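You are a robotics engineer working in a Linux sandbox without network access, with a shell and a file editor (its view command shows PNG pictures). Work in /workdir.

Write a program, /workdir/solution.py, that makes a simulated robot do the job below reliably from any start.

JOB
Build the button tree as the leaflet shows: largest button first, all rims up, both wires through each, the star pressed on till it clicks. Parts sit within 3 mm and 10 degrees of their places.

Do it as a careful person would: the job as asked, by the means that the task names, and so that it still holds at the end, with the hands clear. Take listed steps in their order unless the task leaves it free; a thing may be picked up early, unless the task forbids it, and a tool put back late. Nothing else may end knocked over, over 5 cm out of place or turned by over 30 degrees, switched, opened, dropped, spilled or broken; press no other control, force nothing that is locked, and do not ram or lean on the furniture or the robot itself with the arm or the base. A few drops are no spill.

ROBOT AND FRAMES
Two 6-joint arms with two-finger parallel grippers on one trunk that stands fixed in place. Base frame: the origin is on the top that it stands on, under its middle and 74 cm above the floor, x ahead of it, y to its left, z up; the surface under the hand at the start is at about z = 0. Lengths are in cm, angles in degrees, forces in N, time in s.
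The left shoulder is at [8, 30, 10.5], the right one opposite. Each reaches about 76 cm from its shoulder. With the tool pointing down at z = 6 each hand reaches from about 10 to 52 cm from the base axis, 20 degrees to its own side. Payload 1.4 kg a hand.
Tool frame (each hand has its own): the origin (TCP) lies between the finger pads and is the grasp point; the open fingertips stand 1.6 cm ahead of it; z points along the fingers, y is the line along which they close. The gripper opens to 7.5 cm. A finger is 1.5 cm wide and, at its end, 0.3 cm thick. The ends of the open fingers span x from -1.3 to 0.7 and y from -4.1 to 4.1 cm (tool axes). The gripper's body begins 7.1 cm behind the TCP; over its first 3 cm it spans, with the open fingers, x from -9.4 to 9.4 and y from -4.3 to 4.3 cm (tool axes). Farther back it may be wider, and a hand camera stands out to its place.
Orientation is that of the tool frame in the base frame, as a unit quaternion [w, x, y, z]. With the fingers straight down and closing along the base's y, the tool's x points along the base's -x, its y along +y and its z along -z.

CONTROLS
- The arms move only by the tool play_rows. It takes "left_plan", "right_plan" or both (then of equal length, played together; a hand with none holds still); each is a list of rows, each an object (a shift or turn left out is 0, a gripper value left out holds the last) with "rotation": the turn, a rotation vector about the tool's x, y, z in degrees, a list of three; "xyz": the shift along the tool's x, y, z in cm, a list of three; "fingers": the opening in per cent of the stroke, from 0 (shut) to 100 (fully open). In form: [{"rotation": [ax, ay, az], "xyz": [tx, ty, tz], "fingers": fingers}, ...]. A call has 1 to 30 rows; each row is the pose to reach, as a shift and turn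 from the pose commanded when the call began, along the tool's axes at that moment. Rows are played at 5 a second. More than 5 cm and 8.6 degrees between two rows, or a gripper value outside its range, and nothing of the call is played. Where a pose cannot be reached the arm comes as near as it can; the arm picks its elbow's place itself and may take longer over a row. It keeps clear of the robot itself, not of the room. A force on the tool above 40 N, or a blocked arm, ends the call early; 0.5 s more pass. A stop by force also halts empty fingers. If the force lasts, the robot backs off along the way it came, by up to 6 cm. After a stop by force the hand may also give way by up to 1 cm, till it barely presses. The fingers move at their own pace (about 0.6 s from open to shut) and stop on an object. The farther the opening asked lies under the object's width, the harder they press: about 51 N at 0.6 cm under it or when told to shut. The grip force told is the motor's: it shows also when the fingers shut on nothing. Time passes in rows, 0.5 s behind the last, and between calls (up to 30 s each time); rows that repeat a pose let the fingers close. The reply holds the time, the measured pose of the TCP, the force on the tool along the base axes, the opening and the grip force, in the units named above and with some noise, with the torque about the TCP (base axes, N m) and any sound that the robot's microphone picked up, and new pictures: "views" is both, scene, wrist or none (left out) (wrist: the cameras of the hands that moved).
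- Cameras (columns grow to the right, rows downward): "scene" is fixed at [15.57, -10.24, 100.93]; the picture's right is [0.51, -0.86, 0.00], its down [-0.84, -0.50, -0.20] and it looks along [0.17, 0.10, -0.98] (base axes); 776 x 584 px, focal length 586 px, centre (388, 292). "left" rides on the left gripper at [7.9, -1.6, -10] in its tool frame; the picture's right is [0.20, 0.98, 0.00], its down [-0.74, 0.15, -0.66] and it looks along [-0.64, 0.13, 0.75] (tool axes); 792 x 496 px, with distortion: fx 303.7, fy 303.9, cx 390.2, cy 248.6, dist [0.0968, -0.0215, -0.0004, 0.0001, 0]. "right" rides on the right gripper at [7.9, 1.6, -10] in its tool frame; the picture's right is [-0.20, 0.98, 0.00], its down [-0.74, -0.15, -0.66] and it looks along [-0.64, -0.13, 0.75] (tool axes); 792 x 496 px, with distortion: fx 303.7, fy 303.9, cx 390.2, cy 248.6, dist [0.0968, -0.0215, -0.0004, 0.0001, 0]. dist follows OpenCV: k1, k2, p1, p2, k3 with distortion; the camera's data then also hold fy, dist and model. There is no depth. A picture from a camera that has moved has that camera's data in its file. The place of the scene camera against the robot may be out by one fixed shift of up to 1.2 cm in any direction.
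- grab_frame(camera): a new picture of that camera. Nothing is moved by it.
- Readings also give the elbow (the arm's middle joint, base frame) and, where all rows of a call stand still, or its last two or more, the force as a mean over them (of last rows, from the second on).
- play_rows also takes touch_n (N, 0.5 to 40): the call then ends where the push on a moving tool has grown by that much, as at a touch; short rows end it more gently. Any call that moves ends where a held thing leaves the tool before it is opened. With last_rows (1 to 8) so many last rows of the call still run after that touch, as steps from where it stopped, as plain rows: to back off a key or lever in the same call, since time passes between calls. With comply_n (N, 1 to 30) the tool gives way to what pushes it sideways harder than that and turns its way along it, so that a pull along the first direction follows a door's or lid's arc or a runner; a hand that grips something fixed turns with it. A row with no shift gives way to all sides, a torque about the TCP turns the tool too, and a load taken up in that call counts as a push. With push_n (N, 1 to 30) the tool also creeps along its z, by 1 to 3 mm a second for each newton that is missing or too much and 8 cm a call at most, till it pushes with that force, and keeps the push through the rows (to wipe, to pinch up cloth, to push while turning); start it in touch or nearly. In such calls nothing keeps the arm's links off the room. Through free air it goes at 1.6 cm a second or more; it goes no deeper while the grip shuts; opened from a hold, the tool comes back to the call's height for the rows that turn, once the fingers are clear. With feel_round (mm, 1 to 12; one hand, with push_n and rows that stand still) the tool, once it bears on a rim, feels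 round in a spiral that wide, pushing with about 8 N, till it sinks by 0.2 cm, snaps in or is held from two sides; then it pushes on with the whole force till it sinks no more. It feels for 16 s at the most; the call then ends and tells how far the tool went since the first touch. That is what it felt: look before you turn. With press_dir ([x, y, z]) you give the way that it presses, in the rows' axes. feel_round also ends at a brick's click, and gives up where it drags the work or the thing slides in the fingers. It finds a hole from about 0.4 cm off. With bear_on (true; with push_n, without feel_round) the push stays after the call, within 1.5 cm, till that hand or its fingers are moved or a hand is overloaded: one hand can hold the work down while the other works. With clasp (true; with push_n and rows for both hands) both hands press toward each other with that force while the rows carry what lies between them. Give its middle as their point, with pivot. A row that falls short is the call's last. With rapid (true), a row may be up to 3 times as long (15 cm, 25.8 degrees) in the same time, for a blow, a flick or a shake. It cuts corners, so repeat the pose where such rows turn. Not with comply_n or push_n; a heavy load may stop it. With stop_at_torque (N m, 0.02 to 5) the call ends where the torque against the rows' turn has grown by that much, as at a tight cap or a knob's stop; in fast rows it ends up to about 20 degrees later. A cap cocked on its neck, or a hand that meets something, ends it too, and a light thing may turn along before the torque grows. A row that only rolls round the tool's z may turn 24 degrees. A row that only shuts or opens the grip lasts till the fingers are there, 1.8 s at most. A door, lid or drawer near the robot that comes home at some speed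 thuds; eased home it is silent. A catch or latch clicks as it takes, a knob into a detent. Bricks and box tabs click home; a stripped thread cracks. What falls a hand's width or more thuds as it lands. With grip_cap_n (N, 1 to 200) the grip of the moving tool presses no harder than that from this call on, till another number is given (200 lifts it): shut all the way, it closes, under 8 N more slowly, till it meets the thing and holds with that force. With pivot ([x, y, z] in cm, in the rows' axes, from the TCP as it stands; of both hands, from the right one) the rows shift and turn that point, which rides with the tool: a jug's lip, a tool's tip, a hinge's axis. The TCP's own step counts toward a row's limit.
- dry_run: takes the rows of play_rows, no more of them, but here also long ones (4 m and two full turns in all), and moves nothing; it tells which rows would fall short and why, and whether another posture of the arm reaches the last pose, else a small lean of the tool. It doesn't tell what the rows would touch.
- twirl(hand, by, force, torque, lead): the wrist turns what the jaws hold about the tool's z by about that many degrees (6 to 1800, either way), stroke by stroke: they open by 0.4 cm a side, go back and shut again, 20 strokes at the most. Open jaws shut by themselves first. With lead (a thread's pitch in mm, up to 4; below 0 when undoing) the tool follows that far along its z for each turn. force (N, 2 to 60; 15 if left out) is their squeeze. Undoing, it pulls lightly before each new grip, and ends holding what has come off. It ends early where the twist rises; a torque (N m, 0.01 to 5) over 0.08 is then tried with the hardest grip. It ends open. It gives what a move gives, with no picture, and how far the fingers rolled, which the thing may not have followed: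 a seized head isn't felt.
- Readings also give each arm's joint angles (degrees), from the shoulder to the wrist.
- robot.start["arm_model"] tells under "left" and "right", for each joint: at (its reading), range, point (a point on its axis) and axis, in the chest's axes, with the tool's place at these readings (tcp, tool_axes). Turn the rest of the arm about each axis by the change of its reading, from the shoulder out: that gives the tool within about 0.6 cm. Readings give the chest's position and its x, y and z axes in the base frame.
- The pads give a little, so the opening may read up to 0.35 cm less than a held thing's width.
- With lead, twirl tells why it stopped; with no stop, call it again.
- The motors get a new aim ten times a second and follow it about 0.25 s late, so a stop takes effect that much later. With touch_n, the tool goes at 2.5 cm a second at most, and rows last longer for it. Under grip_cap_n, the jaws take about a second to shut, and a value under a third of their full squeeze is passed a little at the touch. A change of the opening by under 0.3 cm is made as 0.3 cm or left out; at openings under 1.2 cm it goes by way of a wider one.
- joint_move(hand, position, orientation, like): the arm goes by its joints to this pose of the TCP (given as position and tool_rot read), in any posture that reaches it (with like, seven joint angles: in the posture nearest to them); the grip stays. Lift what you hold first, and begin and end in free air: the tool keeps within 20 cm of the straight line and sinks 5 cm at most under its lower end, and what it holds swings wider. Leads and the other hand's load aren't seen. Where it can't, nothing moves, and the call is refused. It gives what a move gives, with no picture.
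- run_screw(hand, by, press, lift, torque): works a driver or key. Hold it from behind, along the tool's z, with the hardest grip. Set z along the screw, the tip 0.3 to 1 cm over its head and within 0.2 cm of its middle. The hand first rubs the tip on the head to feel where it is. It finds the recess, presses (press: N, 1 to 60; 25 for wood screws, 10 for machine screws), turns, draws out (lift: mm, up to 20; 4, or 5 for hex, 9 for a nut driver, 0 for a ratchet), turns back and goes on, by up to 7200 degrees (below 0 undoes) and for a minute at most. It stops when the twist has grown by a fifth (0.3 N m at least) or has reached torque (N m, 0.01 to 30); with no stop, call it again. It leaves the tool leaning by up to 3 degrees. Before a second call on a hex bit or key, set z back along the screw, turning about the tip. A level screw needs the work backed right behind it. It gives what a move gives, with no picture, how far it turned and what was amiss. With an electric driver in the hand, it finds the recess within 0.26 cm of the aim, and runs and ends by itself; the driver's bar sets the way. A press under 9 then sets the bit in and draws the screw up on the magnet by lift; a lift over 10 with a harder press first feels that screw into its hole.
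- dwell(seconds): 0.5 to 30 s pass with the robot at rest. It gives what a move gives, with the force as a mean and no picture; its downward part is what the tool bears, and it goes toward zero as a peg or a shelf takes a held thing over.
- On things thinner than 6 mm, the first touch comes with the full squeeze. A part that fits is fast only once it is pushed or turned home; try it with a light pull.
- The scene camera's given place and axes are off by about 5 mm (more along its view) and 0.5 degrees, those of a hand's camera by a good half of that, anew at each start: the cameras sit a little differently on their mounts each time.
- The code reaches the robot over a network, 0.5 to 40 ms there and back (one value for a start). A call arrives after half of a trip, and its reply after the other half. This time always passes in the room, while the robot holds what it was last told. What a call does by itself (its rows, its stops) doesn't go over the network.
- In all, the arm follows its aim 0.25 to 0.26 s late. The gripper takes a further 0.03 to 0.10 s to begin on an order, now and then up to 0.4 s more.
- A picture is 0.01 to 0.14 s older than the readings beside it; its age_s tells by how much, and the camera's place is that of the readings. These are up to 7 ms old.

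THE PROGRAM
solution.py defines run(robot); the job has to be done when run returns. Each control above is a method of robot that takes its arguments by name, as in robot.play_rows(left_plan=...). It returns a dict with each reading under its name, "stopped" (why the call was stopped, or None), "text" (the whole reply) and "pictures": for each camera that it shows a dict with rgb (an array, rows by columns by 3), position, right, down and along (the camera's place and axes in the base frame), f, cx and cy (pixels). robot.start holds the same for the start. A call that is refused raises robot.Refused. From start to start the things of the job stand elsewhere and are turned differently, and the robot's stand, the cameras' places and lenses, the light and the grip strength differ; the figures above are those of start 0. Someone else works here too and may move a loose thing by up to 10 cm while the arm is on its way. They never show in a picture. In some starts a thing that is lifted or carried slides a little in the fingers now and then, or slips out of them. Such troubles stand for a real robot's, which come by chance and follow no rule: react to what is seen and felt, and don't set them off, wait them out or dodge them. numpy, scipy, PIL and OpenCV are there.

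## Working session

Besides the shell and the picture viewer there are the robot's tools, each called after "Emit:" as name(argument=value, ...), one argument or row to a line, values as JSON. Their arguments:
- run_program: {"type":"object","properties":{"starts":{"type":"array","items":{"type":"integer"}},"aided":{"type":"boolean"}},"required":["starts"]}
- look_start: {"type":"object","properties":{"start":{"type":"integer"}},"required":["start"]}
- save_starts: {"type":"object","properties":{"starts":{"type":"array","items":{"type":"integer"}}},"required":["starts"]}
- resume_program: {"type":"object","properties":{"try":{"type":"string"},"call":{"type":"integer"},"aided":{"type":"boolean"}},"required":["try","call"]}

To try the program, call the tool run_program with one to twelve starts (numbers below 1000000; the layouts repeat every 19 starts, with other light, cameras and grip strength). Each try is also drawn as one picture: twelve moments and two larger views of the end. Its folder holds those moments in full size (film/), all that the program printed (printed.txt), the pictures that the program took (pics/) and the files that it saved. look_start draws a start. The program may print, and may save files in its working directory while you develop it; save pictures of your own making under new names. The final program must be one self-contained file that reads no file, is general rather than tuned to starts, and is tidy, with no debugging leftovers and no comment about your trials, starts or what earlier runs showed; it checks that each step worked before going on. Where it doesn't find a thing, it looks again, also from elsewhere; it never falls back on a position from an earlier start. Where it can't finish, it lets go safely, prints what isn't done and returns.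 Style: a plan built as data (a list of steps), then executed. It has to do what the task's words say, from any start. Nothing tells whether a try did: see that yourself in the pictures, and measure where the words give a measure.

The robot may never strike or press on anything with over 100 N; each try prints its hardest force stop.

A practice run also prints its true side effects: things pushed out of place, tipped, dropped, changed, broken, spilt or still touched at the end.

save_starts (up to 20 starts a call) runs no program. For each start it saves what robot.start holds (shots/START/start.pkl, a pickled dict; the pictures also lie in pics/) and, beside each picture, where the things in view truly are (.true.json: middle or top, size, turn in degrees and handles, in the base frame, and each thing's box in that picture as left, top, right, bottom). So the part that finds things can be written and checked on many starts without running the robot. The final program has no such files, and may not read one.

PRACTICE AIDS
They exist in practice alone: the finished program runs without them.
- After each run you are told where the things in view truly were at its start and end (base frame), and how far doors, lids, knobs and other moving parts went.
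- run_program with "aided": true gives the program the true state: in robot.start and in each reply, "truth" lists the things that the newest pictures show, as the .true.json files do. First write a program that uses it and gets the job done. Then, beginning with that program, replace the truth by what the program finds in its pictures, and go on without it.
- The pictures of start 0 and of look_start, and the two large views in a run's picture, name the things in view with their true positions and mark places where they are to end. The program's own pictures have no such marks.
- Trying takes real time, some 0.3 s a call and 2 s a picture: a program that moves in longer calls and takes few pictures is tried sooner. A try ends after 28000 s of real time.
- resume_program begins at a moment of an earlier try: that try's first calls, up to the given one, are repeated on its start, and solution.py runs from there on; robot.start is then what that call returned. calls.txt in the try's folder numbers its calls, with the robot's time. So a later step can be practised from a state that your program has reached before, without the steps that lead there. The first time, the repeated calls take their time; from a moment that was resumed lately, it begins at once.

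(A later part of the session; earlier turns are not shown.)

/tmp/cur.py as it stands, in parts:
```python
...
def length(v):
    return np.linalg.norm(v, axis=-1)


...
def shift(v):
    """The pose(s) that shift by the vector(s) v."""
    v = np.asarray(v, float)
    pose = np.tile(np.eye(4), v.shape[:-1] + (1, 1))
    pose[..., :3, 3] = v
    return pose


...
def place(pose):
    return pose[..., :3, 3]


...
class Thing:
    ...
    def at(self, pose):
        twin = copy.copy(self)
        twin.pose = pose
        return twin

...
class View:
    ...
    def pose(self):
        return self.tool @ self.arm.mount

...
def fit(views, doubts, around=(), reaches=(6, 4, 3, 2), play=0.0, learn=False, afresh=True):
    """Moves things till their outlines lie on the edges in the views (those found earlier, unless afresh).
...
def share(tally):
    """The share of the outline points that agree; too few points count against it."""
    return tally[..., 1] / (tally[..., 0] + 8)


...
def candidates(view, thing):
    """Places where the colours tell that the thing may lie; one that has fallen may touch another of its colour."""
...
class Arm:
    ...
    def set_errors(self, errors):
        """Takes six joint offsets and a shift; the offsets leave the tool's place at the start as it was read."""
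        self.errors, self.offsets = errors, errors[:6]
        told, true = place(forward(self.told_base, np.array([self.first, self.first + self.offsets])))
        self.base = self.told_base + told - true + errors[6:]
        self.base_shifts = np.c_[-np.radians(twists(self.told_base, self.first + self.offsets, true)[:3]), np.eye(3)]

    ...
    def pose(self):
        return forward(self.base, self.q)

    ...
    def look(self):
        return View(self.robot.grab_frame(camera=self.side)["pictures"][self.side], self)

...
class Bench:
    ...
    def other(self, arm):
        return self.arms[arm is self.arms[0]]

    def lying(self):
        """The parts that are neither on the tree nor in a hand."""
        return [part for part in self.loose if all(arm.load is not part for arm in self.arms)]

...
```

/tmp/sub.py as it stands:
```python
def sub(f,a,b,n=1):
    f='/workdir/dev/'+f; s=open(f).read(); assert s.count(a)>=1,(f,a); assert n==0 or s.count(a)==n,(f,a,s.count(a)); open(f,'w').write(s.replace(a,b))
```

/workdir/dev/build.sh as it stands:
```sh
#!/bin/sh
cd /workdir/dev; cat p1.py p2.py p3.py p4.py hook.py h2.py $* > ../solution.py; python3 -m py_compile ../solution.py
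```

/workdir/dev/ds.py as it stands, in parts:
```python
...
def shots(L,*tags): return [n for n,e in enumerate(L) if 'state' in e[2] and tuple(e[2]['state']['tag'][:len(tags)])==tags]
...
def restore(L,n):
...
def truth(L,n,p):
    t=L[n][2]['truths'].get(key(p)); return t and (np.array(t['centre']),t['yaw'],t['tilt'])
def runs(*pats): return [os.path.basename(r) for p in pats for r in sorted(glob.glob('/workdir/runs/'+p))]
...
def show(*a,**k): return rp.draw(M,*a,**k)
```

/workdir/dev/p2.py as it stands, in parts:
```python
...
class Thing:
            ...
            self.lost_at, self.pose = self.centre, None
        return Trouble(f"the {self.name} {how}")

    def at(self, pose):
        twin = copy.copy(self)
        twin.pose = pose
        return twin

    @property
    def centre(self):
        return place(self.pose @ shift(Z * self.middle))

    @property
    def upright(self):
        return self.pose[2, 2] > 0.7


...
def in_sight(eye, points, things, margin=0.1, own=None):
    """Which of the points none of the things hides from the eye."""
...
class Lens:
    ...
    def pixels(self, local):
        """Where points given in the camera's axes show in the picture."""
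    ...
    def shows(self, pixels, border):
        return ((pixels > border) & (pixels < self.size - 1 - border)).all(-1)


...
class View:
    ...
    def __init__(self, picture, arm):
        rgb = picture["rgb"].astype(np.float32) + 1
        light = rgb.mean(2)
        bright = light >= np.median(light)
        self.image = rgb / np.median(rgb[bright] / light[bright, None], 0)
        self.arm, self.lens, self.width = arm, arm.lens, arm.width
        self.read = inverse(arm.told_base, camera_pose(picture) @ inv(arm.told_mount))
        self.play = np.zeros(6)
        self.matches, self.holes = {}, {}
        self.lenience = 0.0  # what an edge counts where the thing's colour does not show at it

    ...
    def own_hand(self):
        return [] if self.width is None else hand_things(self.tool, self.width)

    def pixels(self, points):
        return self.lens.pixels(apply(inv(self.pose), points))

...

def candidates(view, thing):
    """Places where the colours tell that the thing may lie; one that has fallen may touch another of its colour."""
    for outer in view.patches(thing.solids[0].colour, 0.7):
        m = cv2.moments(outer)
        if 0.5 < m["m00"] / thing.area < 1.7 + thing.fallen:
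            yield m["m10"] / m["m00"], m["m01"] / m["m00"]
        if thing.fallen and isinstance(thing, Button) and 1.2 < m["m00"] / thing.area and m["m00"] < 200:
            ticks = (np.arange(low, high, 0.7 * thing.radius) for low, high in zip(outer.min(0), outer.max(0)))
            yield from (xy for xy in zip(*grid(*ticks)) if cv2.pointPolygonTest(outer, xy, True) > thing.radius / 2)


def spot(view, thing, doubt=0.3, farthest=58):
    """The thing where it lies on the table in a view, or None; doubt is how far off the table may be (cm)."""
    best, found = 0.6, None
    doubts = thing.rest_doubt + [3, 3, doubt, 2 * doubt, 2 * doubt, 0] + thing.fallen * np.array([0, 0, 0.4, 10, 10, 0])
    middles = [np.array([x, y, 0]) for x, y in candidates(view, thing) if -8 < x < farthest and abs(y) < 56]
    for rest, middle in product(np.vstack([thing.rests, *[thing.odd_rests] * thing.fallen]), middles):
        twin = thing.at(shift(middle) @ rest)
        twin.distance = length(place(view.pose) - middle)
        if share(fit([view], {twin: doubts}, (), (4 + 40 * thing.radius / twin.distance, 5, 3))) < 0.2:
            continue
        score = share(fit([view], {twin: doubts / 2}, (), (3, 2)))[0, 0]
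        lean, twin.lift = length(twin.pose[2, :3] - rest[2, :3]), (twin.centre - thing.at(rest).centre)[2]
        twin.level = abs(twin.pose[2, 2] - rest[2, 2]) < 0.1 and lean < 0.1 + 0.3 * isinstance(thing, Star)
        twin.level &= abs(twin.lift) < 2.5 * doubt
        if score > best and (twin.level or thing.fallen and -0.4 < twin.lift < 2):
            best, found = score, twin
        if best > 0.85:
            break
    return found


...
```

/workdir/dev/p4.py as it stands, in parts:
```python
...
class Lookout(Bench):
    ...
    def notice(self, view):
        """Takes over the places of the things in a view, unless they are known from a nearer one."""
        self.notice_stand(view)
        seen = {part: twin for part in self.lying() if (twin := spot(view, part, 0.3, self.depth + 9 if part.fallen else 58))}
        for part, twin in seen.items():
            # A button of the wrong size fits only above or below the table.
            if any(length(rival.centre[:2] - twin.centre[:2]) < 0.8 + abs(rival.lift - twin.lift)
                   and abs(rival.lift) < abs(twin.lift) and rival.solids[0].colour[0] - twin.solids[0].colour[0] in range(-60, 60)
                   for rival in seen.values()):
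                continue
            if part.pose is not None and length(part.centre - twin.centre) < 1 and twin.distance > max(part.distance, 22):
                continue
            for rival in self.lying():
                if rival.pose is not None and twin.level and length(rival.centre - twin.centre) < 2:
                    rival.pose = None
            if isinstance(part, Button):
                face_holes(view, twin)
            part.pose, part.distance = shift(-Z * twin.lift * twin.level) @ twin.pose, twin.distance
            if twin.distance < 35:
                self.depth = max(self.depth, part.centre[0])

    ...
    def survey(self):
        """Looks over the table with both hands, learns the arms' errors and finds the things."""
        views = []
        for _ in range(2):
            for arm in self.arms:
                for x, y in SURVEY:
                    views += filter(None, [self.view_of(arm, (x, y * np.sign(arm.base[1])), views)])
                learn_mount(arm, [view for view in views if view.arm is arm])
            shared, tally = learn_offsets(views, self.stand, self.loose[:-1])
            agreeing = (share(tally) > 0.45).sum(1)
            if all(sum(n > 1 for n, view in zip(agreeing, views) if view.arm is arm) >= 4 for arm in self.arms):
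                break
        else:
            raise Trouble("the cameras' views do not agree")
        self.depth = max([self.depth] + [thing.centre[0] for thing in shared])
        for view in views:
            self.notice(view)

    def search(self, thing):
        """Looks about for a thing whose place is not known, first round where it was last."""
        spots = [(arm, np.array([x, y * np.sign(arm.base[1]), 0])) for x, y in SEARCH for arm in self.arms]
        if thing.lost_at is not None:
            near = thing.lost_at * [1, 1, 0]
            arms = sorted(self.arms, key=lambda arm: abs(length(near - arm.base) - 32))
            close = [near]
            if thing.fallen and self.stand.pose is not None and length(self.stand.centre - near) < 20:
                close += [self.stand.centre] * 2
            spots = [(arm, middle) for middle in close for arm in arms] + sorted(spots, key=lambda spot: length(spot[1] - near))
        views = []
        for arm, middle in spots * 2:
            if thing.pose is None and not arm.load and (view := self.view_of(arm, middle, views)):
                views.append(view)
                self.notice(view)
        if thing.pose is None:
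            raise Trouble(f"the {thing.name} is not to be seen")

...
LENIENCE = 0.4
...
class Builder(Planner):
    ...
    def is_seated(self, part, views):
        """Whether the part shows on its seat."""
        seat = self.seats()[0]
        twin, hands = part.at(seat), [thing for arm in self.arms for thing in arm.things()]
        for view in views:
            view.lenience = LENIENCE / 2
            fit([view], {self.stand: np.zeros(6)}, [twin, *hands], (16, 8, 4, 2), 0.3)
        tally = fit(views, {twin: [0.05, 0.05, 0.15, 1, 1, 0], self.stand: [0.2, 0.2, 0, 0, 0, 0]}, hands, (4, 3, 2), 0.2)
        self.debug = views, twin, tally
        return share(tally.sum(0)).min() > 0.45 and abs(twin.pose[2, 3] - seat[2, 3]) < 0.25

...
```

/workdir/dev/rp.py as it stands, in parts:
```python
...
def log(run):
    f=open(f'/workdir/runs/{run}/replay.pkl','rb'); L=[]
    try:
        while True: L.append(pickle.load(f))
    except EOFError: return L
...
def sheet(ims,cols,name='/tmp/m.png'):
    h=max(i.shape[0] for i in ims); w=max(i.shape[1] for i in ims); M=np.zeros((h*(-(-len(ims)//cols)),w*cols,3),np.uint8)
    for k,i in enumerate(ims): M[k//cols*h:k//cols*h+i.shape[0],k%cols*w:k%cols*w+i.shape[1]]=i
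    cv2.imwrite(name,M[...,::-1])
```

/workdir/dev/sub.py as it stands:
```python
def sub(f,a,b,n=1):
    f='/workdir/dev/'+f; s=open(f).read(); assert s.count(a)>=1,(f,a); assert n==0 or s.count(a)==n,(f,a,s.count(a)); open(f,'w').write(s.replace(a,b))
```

```bash
cd /workdir/dev && export OMP_NUM_THREADS=1 && python3 - <<'E'
from ds import *
L=log('018_start11')
ims=[]
for n in (46,50,54,58):
    b=restore(L,n); a=b.arms[1]; v=a.look(); p=b.loose[0]
    print(n,list(candidates(v,p)))
    for x,y in candidates(v,p):
        doubt=.3
        doubts = p.rest_doubt + [3, 3, doubt, 2 * doubt, 2 * doubt, 0]
        twin=p.at(shift([x,y,0])); twin.distance=length(place(v.pose)-[x,y,0])
        s1=share(fit([v], {twin: doubts}, (), (4 + 40 * p.radius / twin.distance, 5, 3)))
        s2=share(fit([v], {twin: doubts/2}, (), (3, 2)))
        print('  ',s1,s2,twin.centre,twin.pose[2,:3],twin.distance)
    ims.append(show(v,[twin],size=400))
sheet(ims,4)
E
```

```text
46 [(25.90865995166168, -23.12013527368319)]
   [[0.14]] [[0.12]] [ 26.1  -24.08   0.32] [0. 0. 1.] 15.770495379120401
50 []
54 []
58 [(25.954453111601207, -23.15973535578784)]
   [[0.1]] [[0.1]] [ 26.19 -24.23   0.2 ] [-0. -0.  1.] 15.914391880038007
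```

View /tmp/m.png

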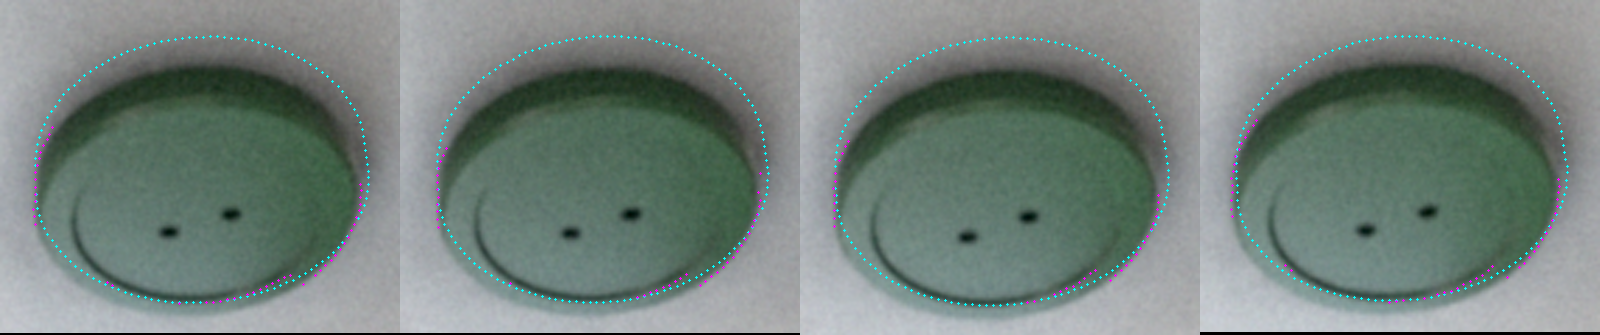

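```bash
cd /workdir/dev && export OMP_NUM_THREADS=1 && python3 - <<'E'
from ds import *
L=log('018_start11')
ims=[]
for n in (46,50,54,58,62):
  for len_ in (0,.2,.4):
    b=restore(L,n); a=b.arms[1]; v=a.look(); p=b.loose[0]; v.lenience=len_
    x,y,_=p.lost_at
    doubt=.3
    doubts = p.rest_doubt + [3, 3, doubt, 2 * doubt, 2 * doubt, 0]
    twin=p.at(shift([x,y,0])); twin.distance=length(place(v.pose)-[x,y,0])
    s1=share(fit([v], {twin: doubts}, (), (24,12, 5, 3)))
    s2=share(fit([v], {twin: doubts/2}, (), (3, 2)))
    print(n,len_,p.lost_at,s1,s2,twin.centre,twin.pose[2,:3],twin.distance)
  ims.append(show(v,[twin],size=300))
sheet(ims,5)
E
```

```text
46 0 [ 26.57 -24.25   0.4 ] [[0.57]] [[0.57]] [ 26.24 -24.46   0.38] [-0.01 -0.    1.  ] 16.75268913783141
46 0.2 [ 26.57 -24.25   0.4 ] [[0.68]] [[0.67]] [ 26.24 -24.45   0.39] [-0.01 -0.    1.  ] 16.75268913783141
46 0.4 [ 26.57 -24.25   0.4 ] [[0.76]] [[0.75]] [ 26.24 -24.45   0.39] [-0.01 -0.    1.  ] 16.75268913783141
50 0 [ 26.36 -24.24   0.4 ] [[0.56]] [[0.56]] [ 26.26 -24.5    0.37] [-0.01 -0.    1.  ] 16.705062131573495
50 0.2 [ 26.36 -24.24   0.4 ] [[0.66]] [[0.67]] [ 26.26 -24.5    0.37] [-0.01 -0.    1.  ] 16.705062131573495
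50 0.4 [ 26.36 -24.24   0.4 ] [[0.75]] [[0.76]] [ 26.25 -24.5    0.37] [-0.01 -0.    1.  ] 16.705062131573495
54 0 [ 26.35 -24.27   0.4 ] [[0.56]] [[0.56]] [ 26.23 -24.53   0.38] [-0.01 -0.    1.  ] 16.79681518605114
54 0.2 [ 26.35 -24.27   0.4 ] [[0.66]] [[0.66]] [ 26.23 -24.52   0.38] [-0.01 -0.    1.  ] 16.79681518605114
54 0.4 [ 26.35 -24.27   0.4 ] [[0.74]] [[0.75]] [ 26.23 -24.52   0.38] [-0.01 -0.    1.  ] 16.79681518605114
58 0 [ 26.3  -24.25   0.4 ] [[0.58]] [[0.58]] [ 26.22 -24.53   0.36] [-0.01 -0.    1.  ] 16.729229292280177
58 0.2 [ 26.3  -24.25   0.4 ] [[0.68]] [[0.68]] [ 26.22 -24.53   0.36] [-0.01 -0.    1.  ] 16.729229292280177
58 0.4 [ 26.3  -24.25   0.4 ] [[0.77]] [[0.77]] [ 26.22 -24.52   0.36] [-0.01 -0.    1.  ] 16.729229292280177
62 0 [ 26.35 -24.23   0.4 ] [[0.57]] [[0.56]] [ 26.21 -24.5    0.35] [-0.01 -0.    1.  ] 16.763984428120242
62 0.2 [ 26.35 -24.23   0.4 ] [[0.66]] [[0.67]] [ 26.21 -24.5    0.35] [-0.01 -0.    1.  ] 16.763984428120242
62 0.4 [ 26.35 -24.23   0.4 ] [[0.75]] [[0.75]] [ 26.21 -24.5    0.35] [-0.01 -0.    1.  ] 16.763984428120242
```

View /tmp/m.png

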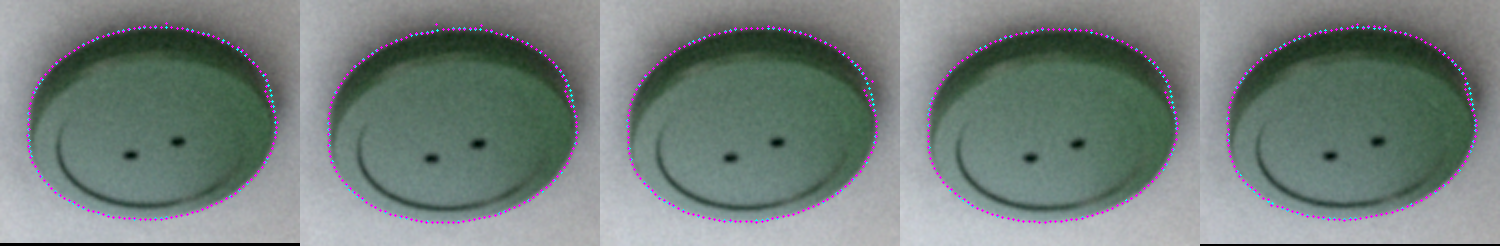

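```bash
cd /workdir/dev && export OMP_NUM_THREADS=1 && python3 - <<'E'
from sub import sub
sub('p2.py','''    """Places where the colours tell that the thing may lie; one that has fallen may touch another of its colour."""
''','''    """Where the thing was last, and where the colours tell that it may lie; a fallen one may touch one of its colour."""
    last = thing.lost_at if thing.pose is None else thing.centre
    if last is not None and view.lens.shows(view.pixels(last[None]), 0).all():
        yield last[:2]
''')
sub('p2.py','''(4 + 40 * thing.radius / twin.distance, 5, 3))) < 0.2:''','''(4 + REACH * thing.radius / twin.distance, 6, 3))) < 0.25:''')
sub('p2.py','''def candidates(''','''REACH=40
def candidates(''')
E
cat > sp2.py <<'E'
from ds import *
import dv,collections
G=spot.__globals__
lenience,G['REACH'],prior=float(sys.argv[1]),float(sys.argv[2]),int(sys.argv[3])
C=collections.Counter(); t0=time.time()
for r in runs('016_*','018_*','017_start8'):
    L=log(r)
    N=shots(L,'view_of')[2:26:3]+shots(L,'take')[:12]
    for n in N:
        later=[k for k in range(n,len(L)) if 'state' in L[k][2] and L[k][2]['state']['stand'] is not None][0]
        b=restore(L,n); b2=restore(L,later)
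        for a,a2 in zip(b.arms,b2.arms): a.set_errors(a2.errors); a.mount=a2.mount
        a=[a for a in b.arms if a.side==L[n][1]['camera']][0]; v=a.look(); v.lenience=lenience
        for p in b.lying():
            t=truth(L,n,p)
            if not t: continue
            if not prior: p.pose=p.lost_at=None
            vis=v.lens.shows(v.pixels(t[0][None]),15).all() and in_sight(place(v.pose),t[0][None],v.own_hand(),.3).all()
            tw=spot(v,p,.3,58); near='near' if length(t[0]-place(v.pose))<22 else 'far'
            if tw and length(tw.centre-t[0])>1.6: C['false',near]+=1; print('false',r,n,p.name,tw.centre,t[0],round(tw.lift,2))
            elif vis: C['hit' if tw else 'miss',near]+=1
print(sys.argv[1:],sorted(C.items()),time.time()-t0)
E
(python3 sp2.py 0 40 0; python3 sp2.py 0.2 80 0) > /tmp/o1 2>&1 & (python3 sp2.py 0.2 80 1;  python3 sp2.py 0.4 80 1) > /tmp/o2 2>&1; wait; cat /tmp/o1 /tmp/o2
```

```text
false 016_start0 7 5.8 cm button [40.38 11.58 -0.23] [ 37.4 -15.    0.4] -0.63
false 016_start0 7 4.3 cm button [ 26.6  -13.55   0.53] [ 25.8 -11.7   0.4] 0.13
false 016_start3 32 5.3 cm button [ 44.04 -21.1    1.08] [31.6 17.2  0.4] 0.68
false 018_start10 14 5.3 cm button [40.52 -5.88  0.68] [29.9 21.2  0.4] 0.28
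false 018_start11 40 4.8 cm button [17.07 38.1   0.56] [17.  36.5  0.4] 0.16
false 018_start2 25 5.8 cm button [33.17 -5.69 -0.32] [ 38.2 -18.9   0.4] -0.72
false 017_start8 75 5.8 cm button [36.03  8.45 -0.26] [20.3 -7.3  0.4] -0.66
false 017_start8 207 5.3 cm button [19.87 -8.98  1.03] [ 25.3 -15.1   0.4] 0.63
['0', '40', '0'] [(('false', 'far'), 6), (('false', 'near'), 2), (('hit', 'far'), 153), (('hit', 'near'), 58), (('miss', 'far'), 46), (('miss', 'near'), 13)] 25.561748504638672
false 016_start0 7 5.8 cm button [40.37 11.59 -0.22] [ 37.4 -15.    0.4] -0.62
false 016_start0 7 4.3 cm button [ 26.6  -13.55   0.53] [ 25.8 -11.7   0.4] 0.13
false 016_start3 32 5.3 cm button [ 44.04 -21.1    1.08] [31.6 17.2  0.4] 0.68
false 018_start10 14 5.3 cm button [40.51 -5.89  0.69] [29.9 21.2  0.4] 0.29
false 018_start11 40 4.8 cm button [17.07 38.1   0.56] [17.  36.5  0.4] 0.16
false 018_start2 25 5.8 cm button [33.17 -5.69 -0.32] [ 38.2 -18.9   0.4] -0.72
false 017_start8 75 5.8 cm button [36.03  8.45 -0.26] [20.3 -7.3  0.4] -0.66
false 017_start8 207 5.3 cm button [19.87 -8.98  1.03] [ 25.3 -15.1   0.4] 0.63
['0.2', '80', '0'] [(('false', 'far'), 6), (('false', 'near'), 2), (('hit', 'far'), 154), (('hit', 'near'), 58), (('miss', 'far'), 45), (('miss', 'near'), 13)] 29.359054565429688
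false 016_start0 7 5.8 cm button [40.37 11.59 -0.22] [ 37.4 -15.    0.4] -0.62
false 016_start0 7 4.3 cm button [ 26.6  -13.55   0.53] [ 25.8 -11.7   0.4] 0.13
false 016_start3 32 5.3 cm button [ 44.04 -21.1    1.08] [31.6 17.2  0.4] 0.68
false 018_start10 14 5.3 cm button [40.51 -5.89  0.69] [29.9 21.2  0.4] 0.29
false 018_start11 40 4.8 cm button [17.07 38.1   0.56] [17.  36.5  0.4] 0.16
false 017_start8 75 5.8 cm button [36.03  8.45 -0.26] [20.3 -7.3  0.4] -0.66
['0.2', '80', '1'] [(('false', 'far'), 5), (('false', 'near'), 1), (('hit', 'far'), 166), (('hit', 'near'), 65), (('miss', 'far'), 34), (('miss', 'near'), 7)] 28.05844283103943
false 016_start0 7 5.8 cm button [40.37 11.59 -0.22] [ 37.4 -15.    0.4] -0.62
false 016_start0 7 4.3 cm button [ 26.6  -13.55   0.53] [ 25.8 -11.7   0.4] 0.13
false 016_start11 451 star [ 56.13 -10.75   0.64] [  3.  -16.1   0.9] -0.38
false 016_start3 32 5.3 cm button [ 44.04 -21.1    1.08] [31.6 17.2  0.4] 0.68
false 018_start10 14 5.3 cm button [40.51 -5.89  0.69] [29.9 21.2  0.4] 0.29
false 018_start11 40 4.8 cm button [17.07 38.1   0.56] [17.  36.5  0.4] 0.16
false 017_start8 75 5.8 cm button [36.03  8.45 -0.26] [20.3 -7.3  0.4] -0.66
['0.4', '80', '1'] [(('false', 'far'), 5), (('false', 'near'), 2), (('hit', 'far'), 164), (('hit', 'near'), 64), (('miss', 'far'), 36), (('miss', 'near'), 8)] 34.81185817718506
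```

```bash
cd /workdir/dev && export OMP_NUM_THREADS=1 && python3 - <<'E'
from sub import sub
sub('p2.py','REACH=40\n','')
sub('p2.py','REACH * thing','80 * thing')
sub('p2.py','self.lenience = 0.0  #','self.lenience = 0.2  #')
sub('p4.py','''            view.lenience = LENIENCE / 2
''','')
sub('p4.py','''            if any(length(rival.centre[:2] - twin.centre[:2]) < 0.8 + abs(rival.lift - twin.lift)
                   and abs(rival.lift) < abs(twin.lift) and rival.solids[0].colour[0] - twin.solids[0].colour[0] in range(-60, 60)
                   for rival in seen.values()):
''','''            if any(rival.looks_like(twin) and abs(rival.lift) < abs(twin.lift)
                   and length(rival.centre - twin.centre) < 0.8 + 3 * abs(rival.lift - twin.lift) for rival in seen.values()):
''')
sub('p2.py','''    @property
    def centre(self):''','''    def looks_like(self, other):
        return abs(self.solids[0].colour[0] - other.solids[0].colour[0]) < 30

    @property
    def centre(self):''')
sub('p4.py','''        for view in views:
            self.notice(view)

''','''        for view in views:
            self.notice(view)
        for thing in [self.stand, *self.loose]:
            with suppress(Trouble):
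                self.search(thing, 1)

''')
sub('p4.py','def search(self, thing):','def search(self, thing, rounds=2):')
sub('p4.py','in spots * 2:','in spots * rounds:')
E
./build.sh
```

```text
(no output)
```

Emit:
run_program(
  starts=[2,4,5,6,7,8,9,10,11,12,13,14],
  aided=true,
)

```text
start 2: the program ran to its end; ended at 571 s after 551 calls; force stops 0; side effects: none; picture: runs/019_start2/film.png
truly, at the start (base frame, cm): tree stand middle [39.3, 5.4, 6.4], turned -69.0 degrees; coat button middle [38.2, -18.9, 0.4], turned 150.0 degrees; coat button middle [33.0, -7.3, 0.4], turned 97.0 degrees; coat button middle [42.3, 28.2, 0.4], turned 29.0 degrees; coat button middle [23.2, -2.7, 0.4], turned 107.0 degrees; coat button middle [23.2, 24.7, 0.4], turned -167.0 degrees; coat button middle [45.7, -11.8, 0.4], turned 18.0 degrees; coat button middle [14.4, 11.0, 0.4], turned 90.0 degrees; tree star middle [12.8, -21.5, 0.9], turned -13.0 degrees; stock box middle [66.5, 34.5, 4.1], turned -90.0 degrees; stock box middle [66.5, -37.5, 4.1], turned -90.0 degrees; leaflet middle [62.4, -4.5, 13.3], turned -93.0 degrees; stock box middle [66.5, -57.5, 4.1], turned -90.0 degrees; gable panel middle [45.4, 70.4, 4.4], turned -90.0 degrees
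truly, at the end (base frame, cm): tree stand middle [39.3, 5.4, 6.4], turned -69.0 degrees; coat button middle [39.3, 5.4, 6.6], turned 112.0 degrees; coat button middle [39.3, 5.5, 7.4], turned 112.0 degrees; coat button middle [39.3, 5.5, 8.2], turned -70.0 degrees; coat button middle [39.3, 5.5, 9.0], turned 110.0 degrees; coat button middle [39.3, 5.4, 9.8], turned 110.0 degrees; coat button middle [39.3, 5.4, 10.6], turned 113.0 degrees; coat button middle [39.3, 5.5, 11.4], turned 112.0 degrees; tree star middle [39.3, 5.4, 14.1], turned 112.0 degrees; stock box middle [66.5, -37.5, 4.1], turned -90.0 degrees; stock box middle [66.5, 34.5, 4.1], turned -90.0 degrees; gable panel middle [45.4, 70.4, 4.4], turned -90.0 degrees
press the star on: the right arm was stopped: out of reach
The button tree is built.

start 4: the program ran to its end; ended at 2998 s after 1340 calls; force stops 0; side effects: none; picture: runs/019_start4/film.png
truly, at the start (base frame, cm): tree stand middle [39.6, 7.8, 6.4], turned -139.0 degrees; coat button middle [35.9, -20.3, 0.4], turned 74.0 degrees; coat button middle [15.7, 6.7, 0.4], turned 10.0 degrees; coat button middle [32.0, 23.9, 0.4], turned 73.0 degrees; coat button middle [32.9, -3.7, 0.4], turned -19.0 degrees; coat button middle [19.1, -0.4, 0.4], turned 57.0 degrees; coat button middle [24.3, 3.3, 0.4], turned -6.0 degrees; tree star middle [23.7, -11.7, 0.9], turned -166.0 degrees; stock box middle [61.5, 34.5, 4.1], turned -90.0 degrees; stock box middle [61.5, -37.5, 4.1], turned -90.0 degrees; leaflet middle [59.6, -1.1, 13.3], turned -88.0 degrees; stock box middle [61.5, -57.5, 4.1], turned -90.0 degrees; gable panel middle [40.4, 70.4, 4.4], turned -90.0 degrees
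truly, at the end (base frame, cm): tree stand middle [39.6, 7.8, 6.4], turned -139.0 degrees; coat button middle [39.6, 7.7, 6.6], turned 41.0 degrees; coat button middle [39.7, 7.8, 7.4], turned 41.0 degrees; coat button middle [39.7, 7.8, 8.2], turned 42.0 degrees; coat button middle [39.6, 7.7, 9.0], turned 43.0 degrees; coat button middle [39.5, 7.8, 9.8], turned 42.0 degrees; coat button middle [39.7, 7.8, 10.6], turned 38.0 degrees; coat button middle [39.6, 7.8, 11.4], turned 43.0 degrees; tree star middle [24.4, 4.9, 2.2], turned 6.0 degrees; stock box middle [61.5, 34.5, 4.1], turned -90.0 degrees; cottage roof middle [19.0, 69.5, 4.5], turned -90.0 degrees; gable panel middle [40.4, 70.4, 4.4], turned -90.0 degrees; stock box middle [61.5, -37.5, 4.1], turned -90.0 degrees; stitched fir middle [31.9, 73.5, 4.0], turned -90.0 degrees
press the star on: the star is not to be seen
press the star on: the right arm was stopped: out of reach
press the star on: the right arm was stopped: out of reach
press the star on: the right arm was stopped: out of reach
press the star on: the right arm was stopped: out of reach
press the star on: the star is not to be seen
press the star on: the star is not to be seen
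press the star on: the right arm was stopped: out of reach
press the star on: the right arm was stopped: out of reach
press the star on: the right arm was stopped: out of reach
Not done: press the star on; move the hands clear

start 5: the program ran to its end; ended at 546 s after 508 calls; force stops 0; side effects: none; picture: runs/019_start5/film.png
truly, at the start (base frame, cm): tree stand middle [36.8, 12.1, 6.4], turned 87.0 degrees; coat button middle [36.9, -6.9, 0.4], turned 132.0 degrees; coat button middle [26.4, 19.4, 0.4], turned -155.0 degrees; coat button middle [38.7, 42.3, 0.4], turned 67.0 degrees; coat button middle [16.2, -1.4, 0.4], turned 163.0 degrees; coat button middle [15.9, 26.5, 0.4], turned 12.0 degrees; coat button middle [47.8, 5.1, 0.4], turned -153.0 degrees; coat button middle [41.1, 28.3, 0.4], turned -115.0 degrees; tree star middle [24.7, -19.2, 0.9], turned 127.0 degrees; stock box middle [66.5, -22.5, 4.1], turned -90.0 degrees; stock box middle [66.5, -42.5, 4.1], turned -90.0 degrees; leaflet middle [67.6, 15.2, 13.3], turned -91.0 degrees; stock box middle [66.5, 49.5, 4.1], turned -90.0 degrees
truly, at the end (base frame, cm): coat button middle [36.8, 12.1, 6.6], turned 86.0 degrees; coat button middle [36.8, 12.1, 7.4], turned -93.0 degrees; coat button middle [36.8, 12.1, 8.2], turned 86.0 degrees; coat button middle [36.9, 12.1, 9.0], turned -93.0 degrees; coat button middle [36.9, 12.1, 9.8], turned 85.0 degrees; coat button middle [36.8, 12.1, 10.6], turned -92.0 degrees; coat button middle [36.8, 12.1, 11.4], turned -98.0 degrees; tree star middle [36.8, 12.1, 14.1], turned 86.0 degrees; stock box middle [66.5, -42.5, 4.1], turned -90.0 degrees; stock box middle [66.5, -22.5, 4.1], turned -90.0 degrees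; stock box middle [66.5, 49.5, 4.1], turned -90.0 degrees
The button tree is built.

start 6: the program ran to its end; ended at 568 s after 491 calls; force stops 0; side effects: none; picture: runs/019_start6/film.png
truly, at the start (base frame, cm): tree stand middle [31.1, 4.5, 6.4], turned -50.0 degrees; coat button middle [35.9, -12.5, 0.4], turned -19.0 degrees; coat button middle [14.7, 19.6, 0.4], turned 105.0 degrees; coat button middle [43.0, 30.1, 0.4], turned 161.0 degrees; coat button middle [26.8, -9.4, 0.4], turned -170.0 degrees; coat button middle [36.0, 28.7, 0.4], turned 4.0 degrees; coat button middle [45.9, -1.3, 0.4], turned -20.0 degrees; coat button middle [34.5, 16.0, 0.4], turned -73.0 degrees; tree star middle [15.7, -2.4, 0.9], turned -159.0 degrees; stock box middle [66.5, -27.5, 4.1], turned -90.0 degrees; stock box middle [66.5, 44.5, 4.1], turned -90.0 degrees; leaflet middle [61.5, 5.9, 13.3], turned -92.0 degrees; stock box middle [66.5, -47.5, 4.1], turned -90.0 degrees
truly, at the end (base frame, cm): tree stand middle [36.5, 7.3, 6.4], turned -53.0 degrees; coat button middle [36.5, 7.3, 6.6], turned -54.0 degrees; coat button middle [36.5, 7.3, 7.4], turned -54.0 degrees; coat button middle [36.6, 7.3, 8.2], turned 126.0 degrees; coat button middle [36.6, 7.3, 9.0], turned 126.0 degrees; coat button middle [36.6, 7.3, 9.8], turned -55.0 degrees; coat button middle [36.5, 7.3, 10.6], turned -54.0 degrees; coat button middle [36.5, 7.3, 11.4], turned -53.0 degrees; tree star middle [36.5, 7.3, 14.1], turned 129.0 degrees; stock box middle [66.5, -27.5, 4.1], turned -90.0 degrees; stock box middle [66.5, 44.5, 4.1], turned -90.0 degrees; stock box middle [66.5, -47.5, 4.1], turned -90.0 degrees
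thread the 5.3 cm button: the right arm was stopped: out of reach
thread the 5.3 cm button: the left arm was stopped: out of reach
The button tree is built.

start 7: the program ran to its end; ended at 593 s after 516 calls; force stops 0; side effects: none; picture: runs/019_start7/film.png
truly, at the start (base frame, cm): tree stand middle [26.4, 5.7, 6.4], turned 137.0 degrees; coat button middle [39.5, -18.5, 0.4], turned -128.0 degrees; coat button middle [25.4, 23.9, 0.4], turned 180.0 degrees; coat button middle [31.1, 39.0, 0.4], turned 155.0 degrees; coat button middle [20.6, -6.2, 0.4], turned 1.0 degrees; coat button middle [13.9, 34.9, 0.4], turned 109.0 degrees; coat button middle [42.2, 1.6, 0.4], turned 76.0 degrees; coat button middle [43.1, 12.2, 0.4], turned -150.0 degrees; tree star middle [28.1, -22.6, 0.9], turned -46.0 degrees; stock box middle [61.5, -27.5, 4.1], turned -90.0 degrees; stock box middle [61.5, 44.5, 4.1], turned -90.0 degrees; leaflet middle [57.4, 7.3, 13.3], turned -89.0 degrees; stock box middle [61.5, -47.5, 4.1], turned -90.0 degrees
truly, at the end (base frame, cm): tree stand middle [26.4, 5.7, 6.4], turned 137.0 degrees; coat button middle [26.4, 5.6, 6.6], turned -42.0 degrees; coat button middle [26.4, 5.7, 7.4], turned 136.0 degrees; coat button middle [26.4, 5.7, 8.2], turned 136.0 degrees; coat button middle [26.4, 5.7, 9.0], turned -42.0 degrees; coat button middle [26.4, 5.8, 9.8], turned 138.0 degrees; coat button middle [26.4, 5.7, 10.6], turned 140.0 degrees; coat button middle [26.3, 5.7, 11.4], turned 134.0 degrees; tree star middle [26.4, 5.7, 14.1], turned 142.0 degrees; stock box middle [61.5, -27.5, 4.1], turned -90.0 degrees; stock box middle [61.5, 44.5, 4.1], turned -90.0 degrees; stock box middle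 [61.5, -47.5, 4.1], turned -90.0 degrees; leaflet middle [57.4, 7.3, 13.3], turned -89.0 degrees
thread the 3.8 cm button: the left arm was stopped: out of reach
thread the 3.8 cm button: the left arm was stopped: out of reach
press the star on: the star is not before the fingers
The button tree is built.

start 8: the program ran to its end; ended at 586 s after 542 calls; force stops 0; side effects: none; picture: runs/019_start8/film.png
truly, at the start (base frame, cm): tree stand middle [42.8, -16.9, 6.4], turned 50.0 degrees; coat button middle [33.6, -33.6, 0.4], turned -152.0 degrees; coat button middle [34.9, 8.5, 0.4], turned 36.0 degrees; coat button middle [35.6, 24.5, 0.4], turned 103.0 degrees; coat button middle [22.0, -22.0, 0.4], turned 122.0 degrees; coat button middle [8.9, 4.4, 0.4], turned -28.0 degrees; coat button middle [30.0, -7.7, 0.4], turned -63.0 degrees; coat button middle [45.0, -5.5, 0.4], turned 10.0 degrees; tree star middle [12.9, -22.5, 0.9], turned -86.0 degrees; stock box middle [66.5, 29.5, 4.1], turned -90.0 degrees; stock box middle [66.5, -42.5, 4.1], turned -90.0 degrees; leaflet middle [64.2, -6.5, 13.3], turned -83.0 degrees; gable panel middle [45.4, 65.4, 4.4], turned -90.0 degrees; stock box middle [66.5, -62.5, 4.1], turned -90.0 degrees
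truly, at the end (base frame, cm): tree stand middle [42.8, -16.9, 6.4], turned 50.0 degrees; coat button middle [42.8, -16.9, 6.6], turned -129.0 degrees; coat button middle [42.8, -16.9, 7.4], turned 52.0 degrees; coat button middle [42.9, -16.9, 8.2], turned 49.0 degrees; coat button middle [42.9, -16.9, 9.0], turned 51.0 degrees; coat button middle [42.8, -16.8, 9.8], turned -130.0 degrees; coat button middle [42.8, -16.9, 10.6], turned -128.0 degrees; coat button middle [42.9, -16.9, 11.4], turned 52.0 degrees; tree star middle [42.8, -16.9, 14.1], turned 46.0 degrees; stock box middle [66.5, 29.5, 4.1], turned -90.0 degrees; stock box middle [66.5, -42.5, 4.1], turned -90.0 degrees
thread the 5.3 cm button: the right arm was stopped: stopped in row 18 (right hand): the held thing left the tool; the commanded pose is now the measured one
press the star on: the left arm is at the end of its reach
The button tree is built.

start 9: the program ran to its end; ended at 517 s after 496 calls; force stops 0; side effects: none; picture: runs/019_start9/film.png
truly, at the start (base frame, cm): tree stand middle [37.2, 8.2, 6.4], turned -121.0 degrees; coat button middle [35.5, -18.6, 0.4], turned 132.0 degrees; coat button middle [25.9, 2.8, 0.4], turned -176.0 degrees; coat button middle [42.3, 25.2, 0.4], turned 158.0 degrees; coat button middle [20.3, -13.8, 0.4], turned -101.0 degrees; coat button middle [21.5, 20.9, 0.4], turned 143.0 degrees; coat button middle [35.2, -5.4, 0.4], turned -31.0 degrees; coat button middle [48.5, 9.3, 0.4], turned -79.0 degrees; tree star middle [10.7, -16.3, 0.9], turned -84.0 degrees; stock box middle [66.5, -32.5, 4.1], turned -90.0 degrees; stock box middle [66.5, 39.5, 4.1], turned -90.0 degrees; leaflet middle [65.7, 4.3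, 13.3], turned -96.0 degrees; stock box middle [66.5, -52.5, 4.1], turned -90.0 degrees
truly, at the end (base frame, cm): tree stand middle [37.2, 8.2, 6.4], turned -121.0 degrees; coat button middle [37.2, 8.2, 6.6], turned -122.0 degrees; coat button middle [37.3, 8.2, 7.4], turned -122.0 degrees; coat button middle [37.2, 8.3, 8.2], turned 54.0 degrees; coat button middle [37.2, 8.2, 9.0], turned -123.0 degrees; coat button middle [37.2, 8.3, 9.8], turned 58.0 degrees; coat button middle [37.2, 8.2, 10.6], turned 60.0 degrees; coat button middle [37.2, 8.3, 11.4], turned -119.0 degrees; tree star middle [37.2, 8.2, 14.1], turned 55.0 degrees; stock box middle [66.5, -32.5, 4.1], turned -90.0 degrees; stock box middle [66.5, 39.5, 4.1], turned -90.0 degrees
The button tree is built.

start 10: the program ran to its end; ended at 532 s after 505 calls; force stops 0; side effects: none; picture: runs/019_start10/film.png
truly, at the start (base frame, cm): tree stand middle [23.6, 7.7, 6.4], turned 3.0 degrees; coat button middle [40.8, -5.4, 0.4], turned -148.0 degrees; coat button middle [29.9, 21.2, 0.4], turned 171.0 degrees; coat button middle [39.8, 37.3, 0.4], turned 12.0 degrees; coat button middle [23.6, -5.5, 0.4], turned 11.0 degrees; coat button middle [21.6, 24.6, 0.4], turned -106.0 degrees; coat button middle [40.9, 9.1, 0.4], turned -74.0 degrees; coat button middle [33.0, 7.8, 0.4], turned -41.0 degrees; tree star middle [16.8, -13.4, 0.9], turned -148.0 degrees; stock box middle [66.5, -27.5, 4.1], turned -90.0 degrees; stock box middle [66.5, 44.5, 4.1], turned -90.0 degrees; leaflet middle [60.8, 5.0, 13.3], turned -79.0 degrees; stock box middle [66.5, -47.5, 4.1], turned -90.0 degrees
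truly, at the end (base frame, cm): tree stand middle [16.8, 10.8, 6.4], turned 3.0 degrees; coat button middle [16.8, 10.8, 6.6], turned -177.0 degrees; coat button middle [16.8, 10.8, 7.4], turned -176.0 degrees; coat button middle [16.8, 10.8, 8.2], turned 4.0 degrees; coat button middle [16.8, 10.8, 9.0], turned 1.0 degrees; coat button middle [16.9, 10.9, 9.8], turned -175.0 degrees; coat button middle [16.8, 10.8, 10.6], turned 4.0 degrees; coat button middle [16.8, 10.8, 11.4], turned 1.0 degrees; tree star middle [16.8, 10.8, 14.1], turned 2.0 degrees; stock box middle [66.5, -27.5, 4.1], turned -90.0 degrees; stock box middle [66.5, -47.5, 4.1], turned -90.0 degrees; stock box middle [66.5, 44.5, 4.1], turned -90.0 degrees
The button tree is built.

start 11: the program ran to its end; ended at 830 s after 584 calls; force stops 0; side effects: none; picture: runs/019_start11/film.png
truly, at the start (base frame, cm): tree stand middle [32.6, 10.9, 6.4], turned 144.0 degrees; coat button middle [25.7, -24.1, 0.4], turned 51.0 degrees; coat button middle [20.3, -12.8, 0.4], turned 160.0 degrees; coat button middle [17.0, 36.5, 0.4], turned -67.0 degrees; coat button middle [9.3, -3.4, 0.4], turned -59.0 degrees; coat button middle [16.1, 17.3, 0.4], turned -28.0 degrees; coat button middle [22.8, -2.6, 0.4], turned -76.0 degrees; coat button middle [35.1, -5.6, 0.4], turned -17.0 degrees; tree star middle [3.0, -16.1, 0.9], turned -178.0 degrees; stock box middle [56.5, -32.5, 4.1], turned -90.0 degrees; stock box middle [56.5, 39.5, 4.1], turned -90.0 degrees; leaflet middle [51.8, 2.8, 13.3], turned -91.0 degrees; stock box middle [56.5, -52.5, 4.1], turned -90.0 degrees
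truly, at the end (base frame, cm): tree stand middle [32.6, 10.9, 6.4], turned 144.0 degrees; coat button middle [32.6, 10.9, 6.6], turned 145.0 degrees; coat button middle [32.6, 10.9, 7.4], turned 144.0 degrees; coat button middle [32.6, 10.9, 8.2], turned 144.0 degrees; coat button middle [32.6, 10.9, 9.0], turned 141.0 degrees; coat button middle [32.6, 10.8, 9.8], turned -38.0 degrees; coat button middle [32.5, 10.9, 10.6], turned -38.0 degrees; coat button middle [32.6, 10.9, 11.4], turned -38.0 degrees; tree star middle [3.0, -15.6, 0.9], turned -176.0 degrees; stock box middle [56.5, 39.5, 4.1], turned -90.0 degrees; stock box middle [56.5, -32.5, 4.1], turned -90.0 degrees; stock box middle [56.5, -52.5, 4.1], turned -90.0 degrees; leaflet middle [51.8, 2.8, 13.3], turned -91.0 degrees
thread the 4.8 cm button: the left arm was stopped: stopped in row 6 (left hand): the held thing left the tool; the commanded pose is now the measured one
press the star on: the right arm was stopped: out of reach
press the star on: the star does not stay in sight
press the star on: the star does not stay in sight
press the star on: the star does not stay in sight
press the star on: the star does not stay in sight
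press the star on: the star does not stay in sight
press the star on: the star does not stay in sight
press the star on: the star does not stay in sight
press the star on: the star does not stay in sight
press the star on: the star does not stay in sight
Not done: press the star on; move the hands clear

start 12: the program ran to its end; ended at 992 s after 581 calls; force stops 0; side effects: none; picture: runs/019_start12/film.png
truly, at the start (base frame, cm): tree stand middle [18.1, 5.0, 6.4], turned -16.0 degrees; coat button middle [32.0, -24.4, 0.4], turned 61.0 degrees; coat button middle [30.4, 14.3, 0.4], turned 38.0 degrees; coat button middle [36.9, 37.5, 0.4], turned 57.0 degrees; coat button middle [21.5, -4.9, 0.4], turned -2.0 degrees; coat button middle [27.4, 24.0, 0.4], turned -30.0 degrees; coat button middle [31.7, 0.0, 0.4], turned 48.0 degrees; coat button middle [38.0, 22.8, 0.4], turned -156.0 degrees; tree star middle [15.4, -7.9, 0.9], turned -1.0 degrees; stock box middle [61.5, -27.5, 4.1], turned -90.0 degrees; leaflet middle [56.2, 8.7, 13.3], turned -88.0 degrees; stock box middle [61.5, 44.5, 4.1], turned -90.0 degrees; stock box middle [61.5, -47.5, 4.1], turned -90.0 degrees
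truly, at the end (base frame, cm): tree stand middle [18.1, 5.0, 6.4], turned -16.0 degrees; coat button middle [18.0, 5.0, 6.6], turned 164.0 degrees; coat button middle [18.1, 5.0, 7.4], turned -13.0 degrees; coat button middle [18.1, 5.0, 8.2], turned -13.0 degrees; coat button middle [18.0, 5.1, 9.0], turned -17.0 degrees; coat button middle [18.1, 5.0, 9.8], turned -13.0 degrees; coat button middle [18.1, 5.1, 10.6], turned -17.0 degrees; coat button middle [18.0, 5.1, 11.4], turned 165.0 degrees; tree star middle [15.4, -7.9, 0.9], turned -1.0 degrees; stock box middle [61.5, 44.5, 4.1], turned -90.0 degrees; stock box middle [61.5, -27.5, 4.1], turned -90.0 degrees; leaflet middle [56.2, 8.7, 13.3], turned -88.0 degrees; stock box middle [61.5, -47.5, 4.1], turned -90.0 degrees
press the star on: the star does not stay in sight
press the star on: the star does not stay in sight
press the star on: the star does not stay in sight
press the star on: the star does not stay in sight
press the star on: the star does not stay in sight
press the star on: the star does not stay in sight
press the star on: the star does not stay in sight
press the star on: the star does not stay in sight
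press the star on: the star does not stay in sight
press the star on: the star does not stay in sight
Not done: press the star on; move the hands clear

start 13: the program ran to its end; ended at 630 s after 581 calls; force stops 0; side effects: none; picture: runs/019_start13/film.png
truly, at the start (base frame, cm): tree stand middle [39.8, 2.2, 6.4], turned -79.0 degrees; coat button middle [47.1, -26.0, 0.4], turned -135.0 degrees; coat button middle [31.4, 14.9, 0.4], turned -72.0 degrees; coat button middle [45.8, 28.2, 0.4], turned -7.0 degrees; coat button middle [31.2, -14.5, 0.4], turned -83.0 degrees; coat button middle [18.8, 16.7, 0.4], turned 138.0 degrees; coat button middle [29.3, -5.2, 0.4], turned -89.0 degrees; coat button middle [46.2, 21.7, 0.4], turned 13.0 degrees; tree star middle [18.8, -22.0, 0.9], turned 145.0 degrees; stock box middle [66.5, -32.5, 4.1], turned -90.0 degrees; stock box middle [66.5, 39.5, 4.1], turned -90.0 degrees; leaflet middle [63.9, 4.2, 13.3], turned -89.0 degrees; stock box middle [66.5, -52.5, 4.1], turned -90.0 degrees
truly, at the end (base frame, cm): tree stand middle [39.8, 2.1, 6.4], turned -79.0 degrees; coat button middle [39.8, 2.2, 6.6], turned -77.0 degrees; coat button middle [39.7, 2.2, 7.4], turned -80.0 degrees; coat button middle [39.7, 2.2, 8.2], turned -80.0 degrees; coat button middle [39.8, 2.2, 9.0], turned -80.0 degrees; coat button middle [39.8, 2.1, 9.8], turned 103.0 degrees; coat button middle [39.8, 2.2, 10.6], turned -81.0 degrees; coat button middle [39.8, 2.1, 11.4], turned -80.0 degrees; tree star middle [39.8, 2.1, 14.1], turned -81.0 degrees; stock box middle [66.5, -32.5, 4.1], turned -90.0 degrees; stock box middle [66.5, 39.5, 4.1], turned -90.0 degrees
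press the star on: the star is not before the fingers
press the star on: the star is not before the fingers
press the star on: the star is not before the fingers
press the star on: the star is not before the fingers
press the star on: the star is not before the fingers
press the star on: the star is not before the fingers
press the star on: the star is not before the fingers
The button tree is built.

start 14: the program ran to its end; ended at 561 s after 498 calls; force stops 0; side effects: none; picture: runs/019_start14/film.png
truly, at the start (base frame, cm): tree stand middle [29.1, 6.6, 6.4], turned 95.0 degrees; coat button middle [35.3, -11.8, 0.4], turned 54.0 degrees; coat button middle [8.5, 13.7, 0.4], turned 6.0 degrees; coat button middle [37.1, 25.2, 0.4], turned 41.0 degrees; coat button middle [17.1, -2.9, 0.4], turned -93.0 degrees; coat button middle [28.7, 30.4, 0.4], turned 160.0 degrees; coat button middle [25.2, -3.9, 0.4], turned -168.0 degrees; coat button middle [39.5, 4.9, 0.4], turned -172.0 degrees; tree star middle [12.1, -10.4, 0.9], turned -120.0 degrees; stock box middle [61.5, -27.5, 4.1], turned -90.0 degrees; leaflet middle [56.6, 7.7, 13.3], turned -99.0 degrees; stock box middle [61.5, 44.5, 4.1], turned -90.0 degrees; stock box middle [61.5, -47.5, 4.1], turned -90.0 degrees
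truly, at the end (base frame, cm): tree stand middle [29.1, 6.6, 6.4], turned 95.0 degrees; coat button middle [29.1, 6.6, 6.6], turned 94.0 degrees; coat button middle [29.1, 6.5, 7.4], turned -83.0 degrees; coat button middle [29.0, 6.6, 8.2], turned -85.0 degrees; coat button middle [29.0, 6.7, 9.0], turned -86.0 degrees; coat button middle [29.1, 6.7, 9.8], turned 92.0 degrees; coat button middle [29.0, 6.5, 10.6], turned -83.0 degrees; coat button middle [29.1, 6.6, 11.4], turned -87.0 degrees; tree star middle [29.1, 6.6, 14.1], turned 96.0 degrees; stock box middle [61.5, -27.5, 4.1], turned -90.0 degrees; stock box middle [61.5, 44.5, 4.1], turned -90.0 degrees; stock box middle [61.5, -47.5, 4.1], turned -90.0 degrees; leaflet middle [56.6, 7.7, 13.3], turned -99.0 degrees
thread the 5.3 cm button: the left arm was stopped: out of reach
thread the 5.3 cm button: the left arm was stopped: out of reach
The button tree is built.
```

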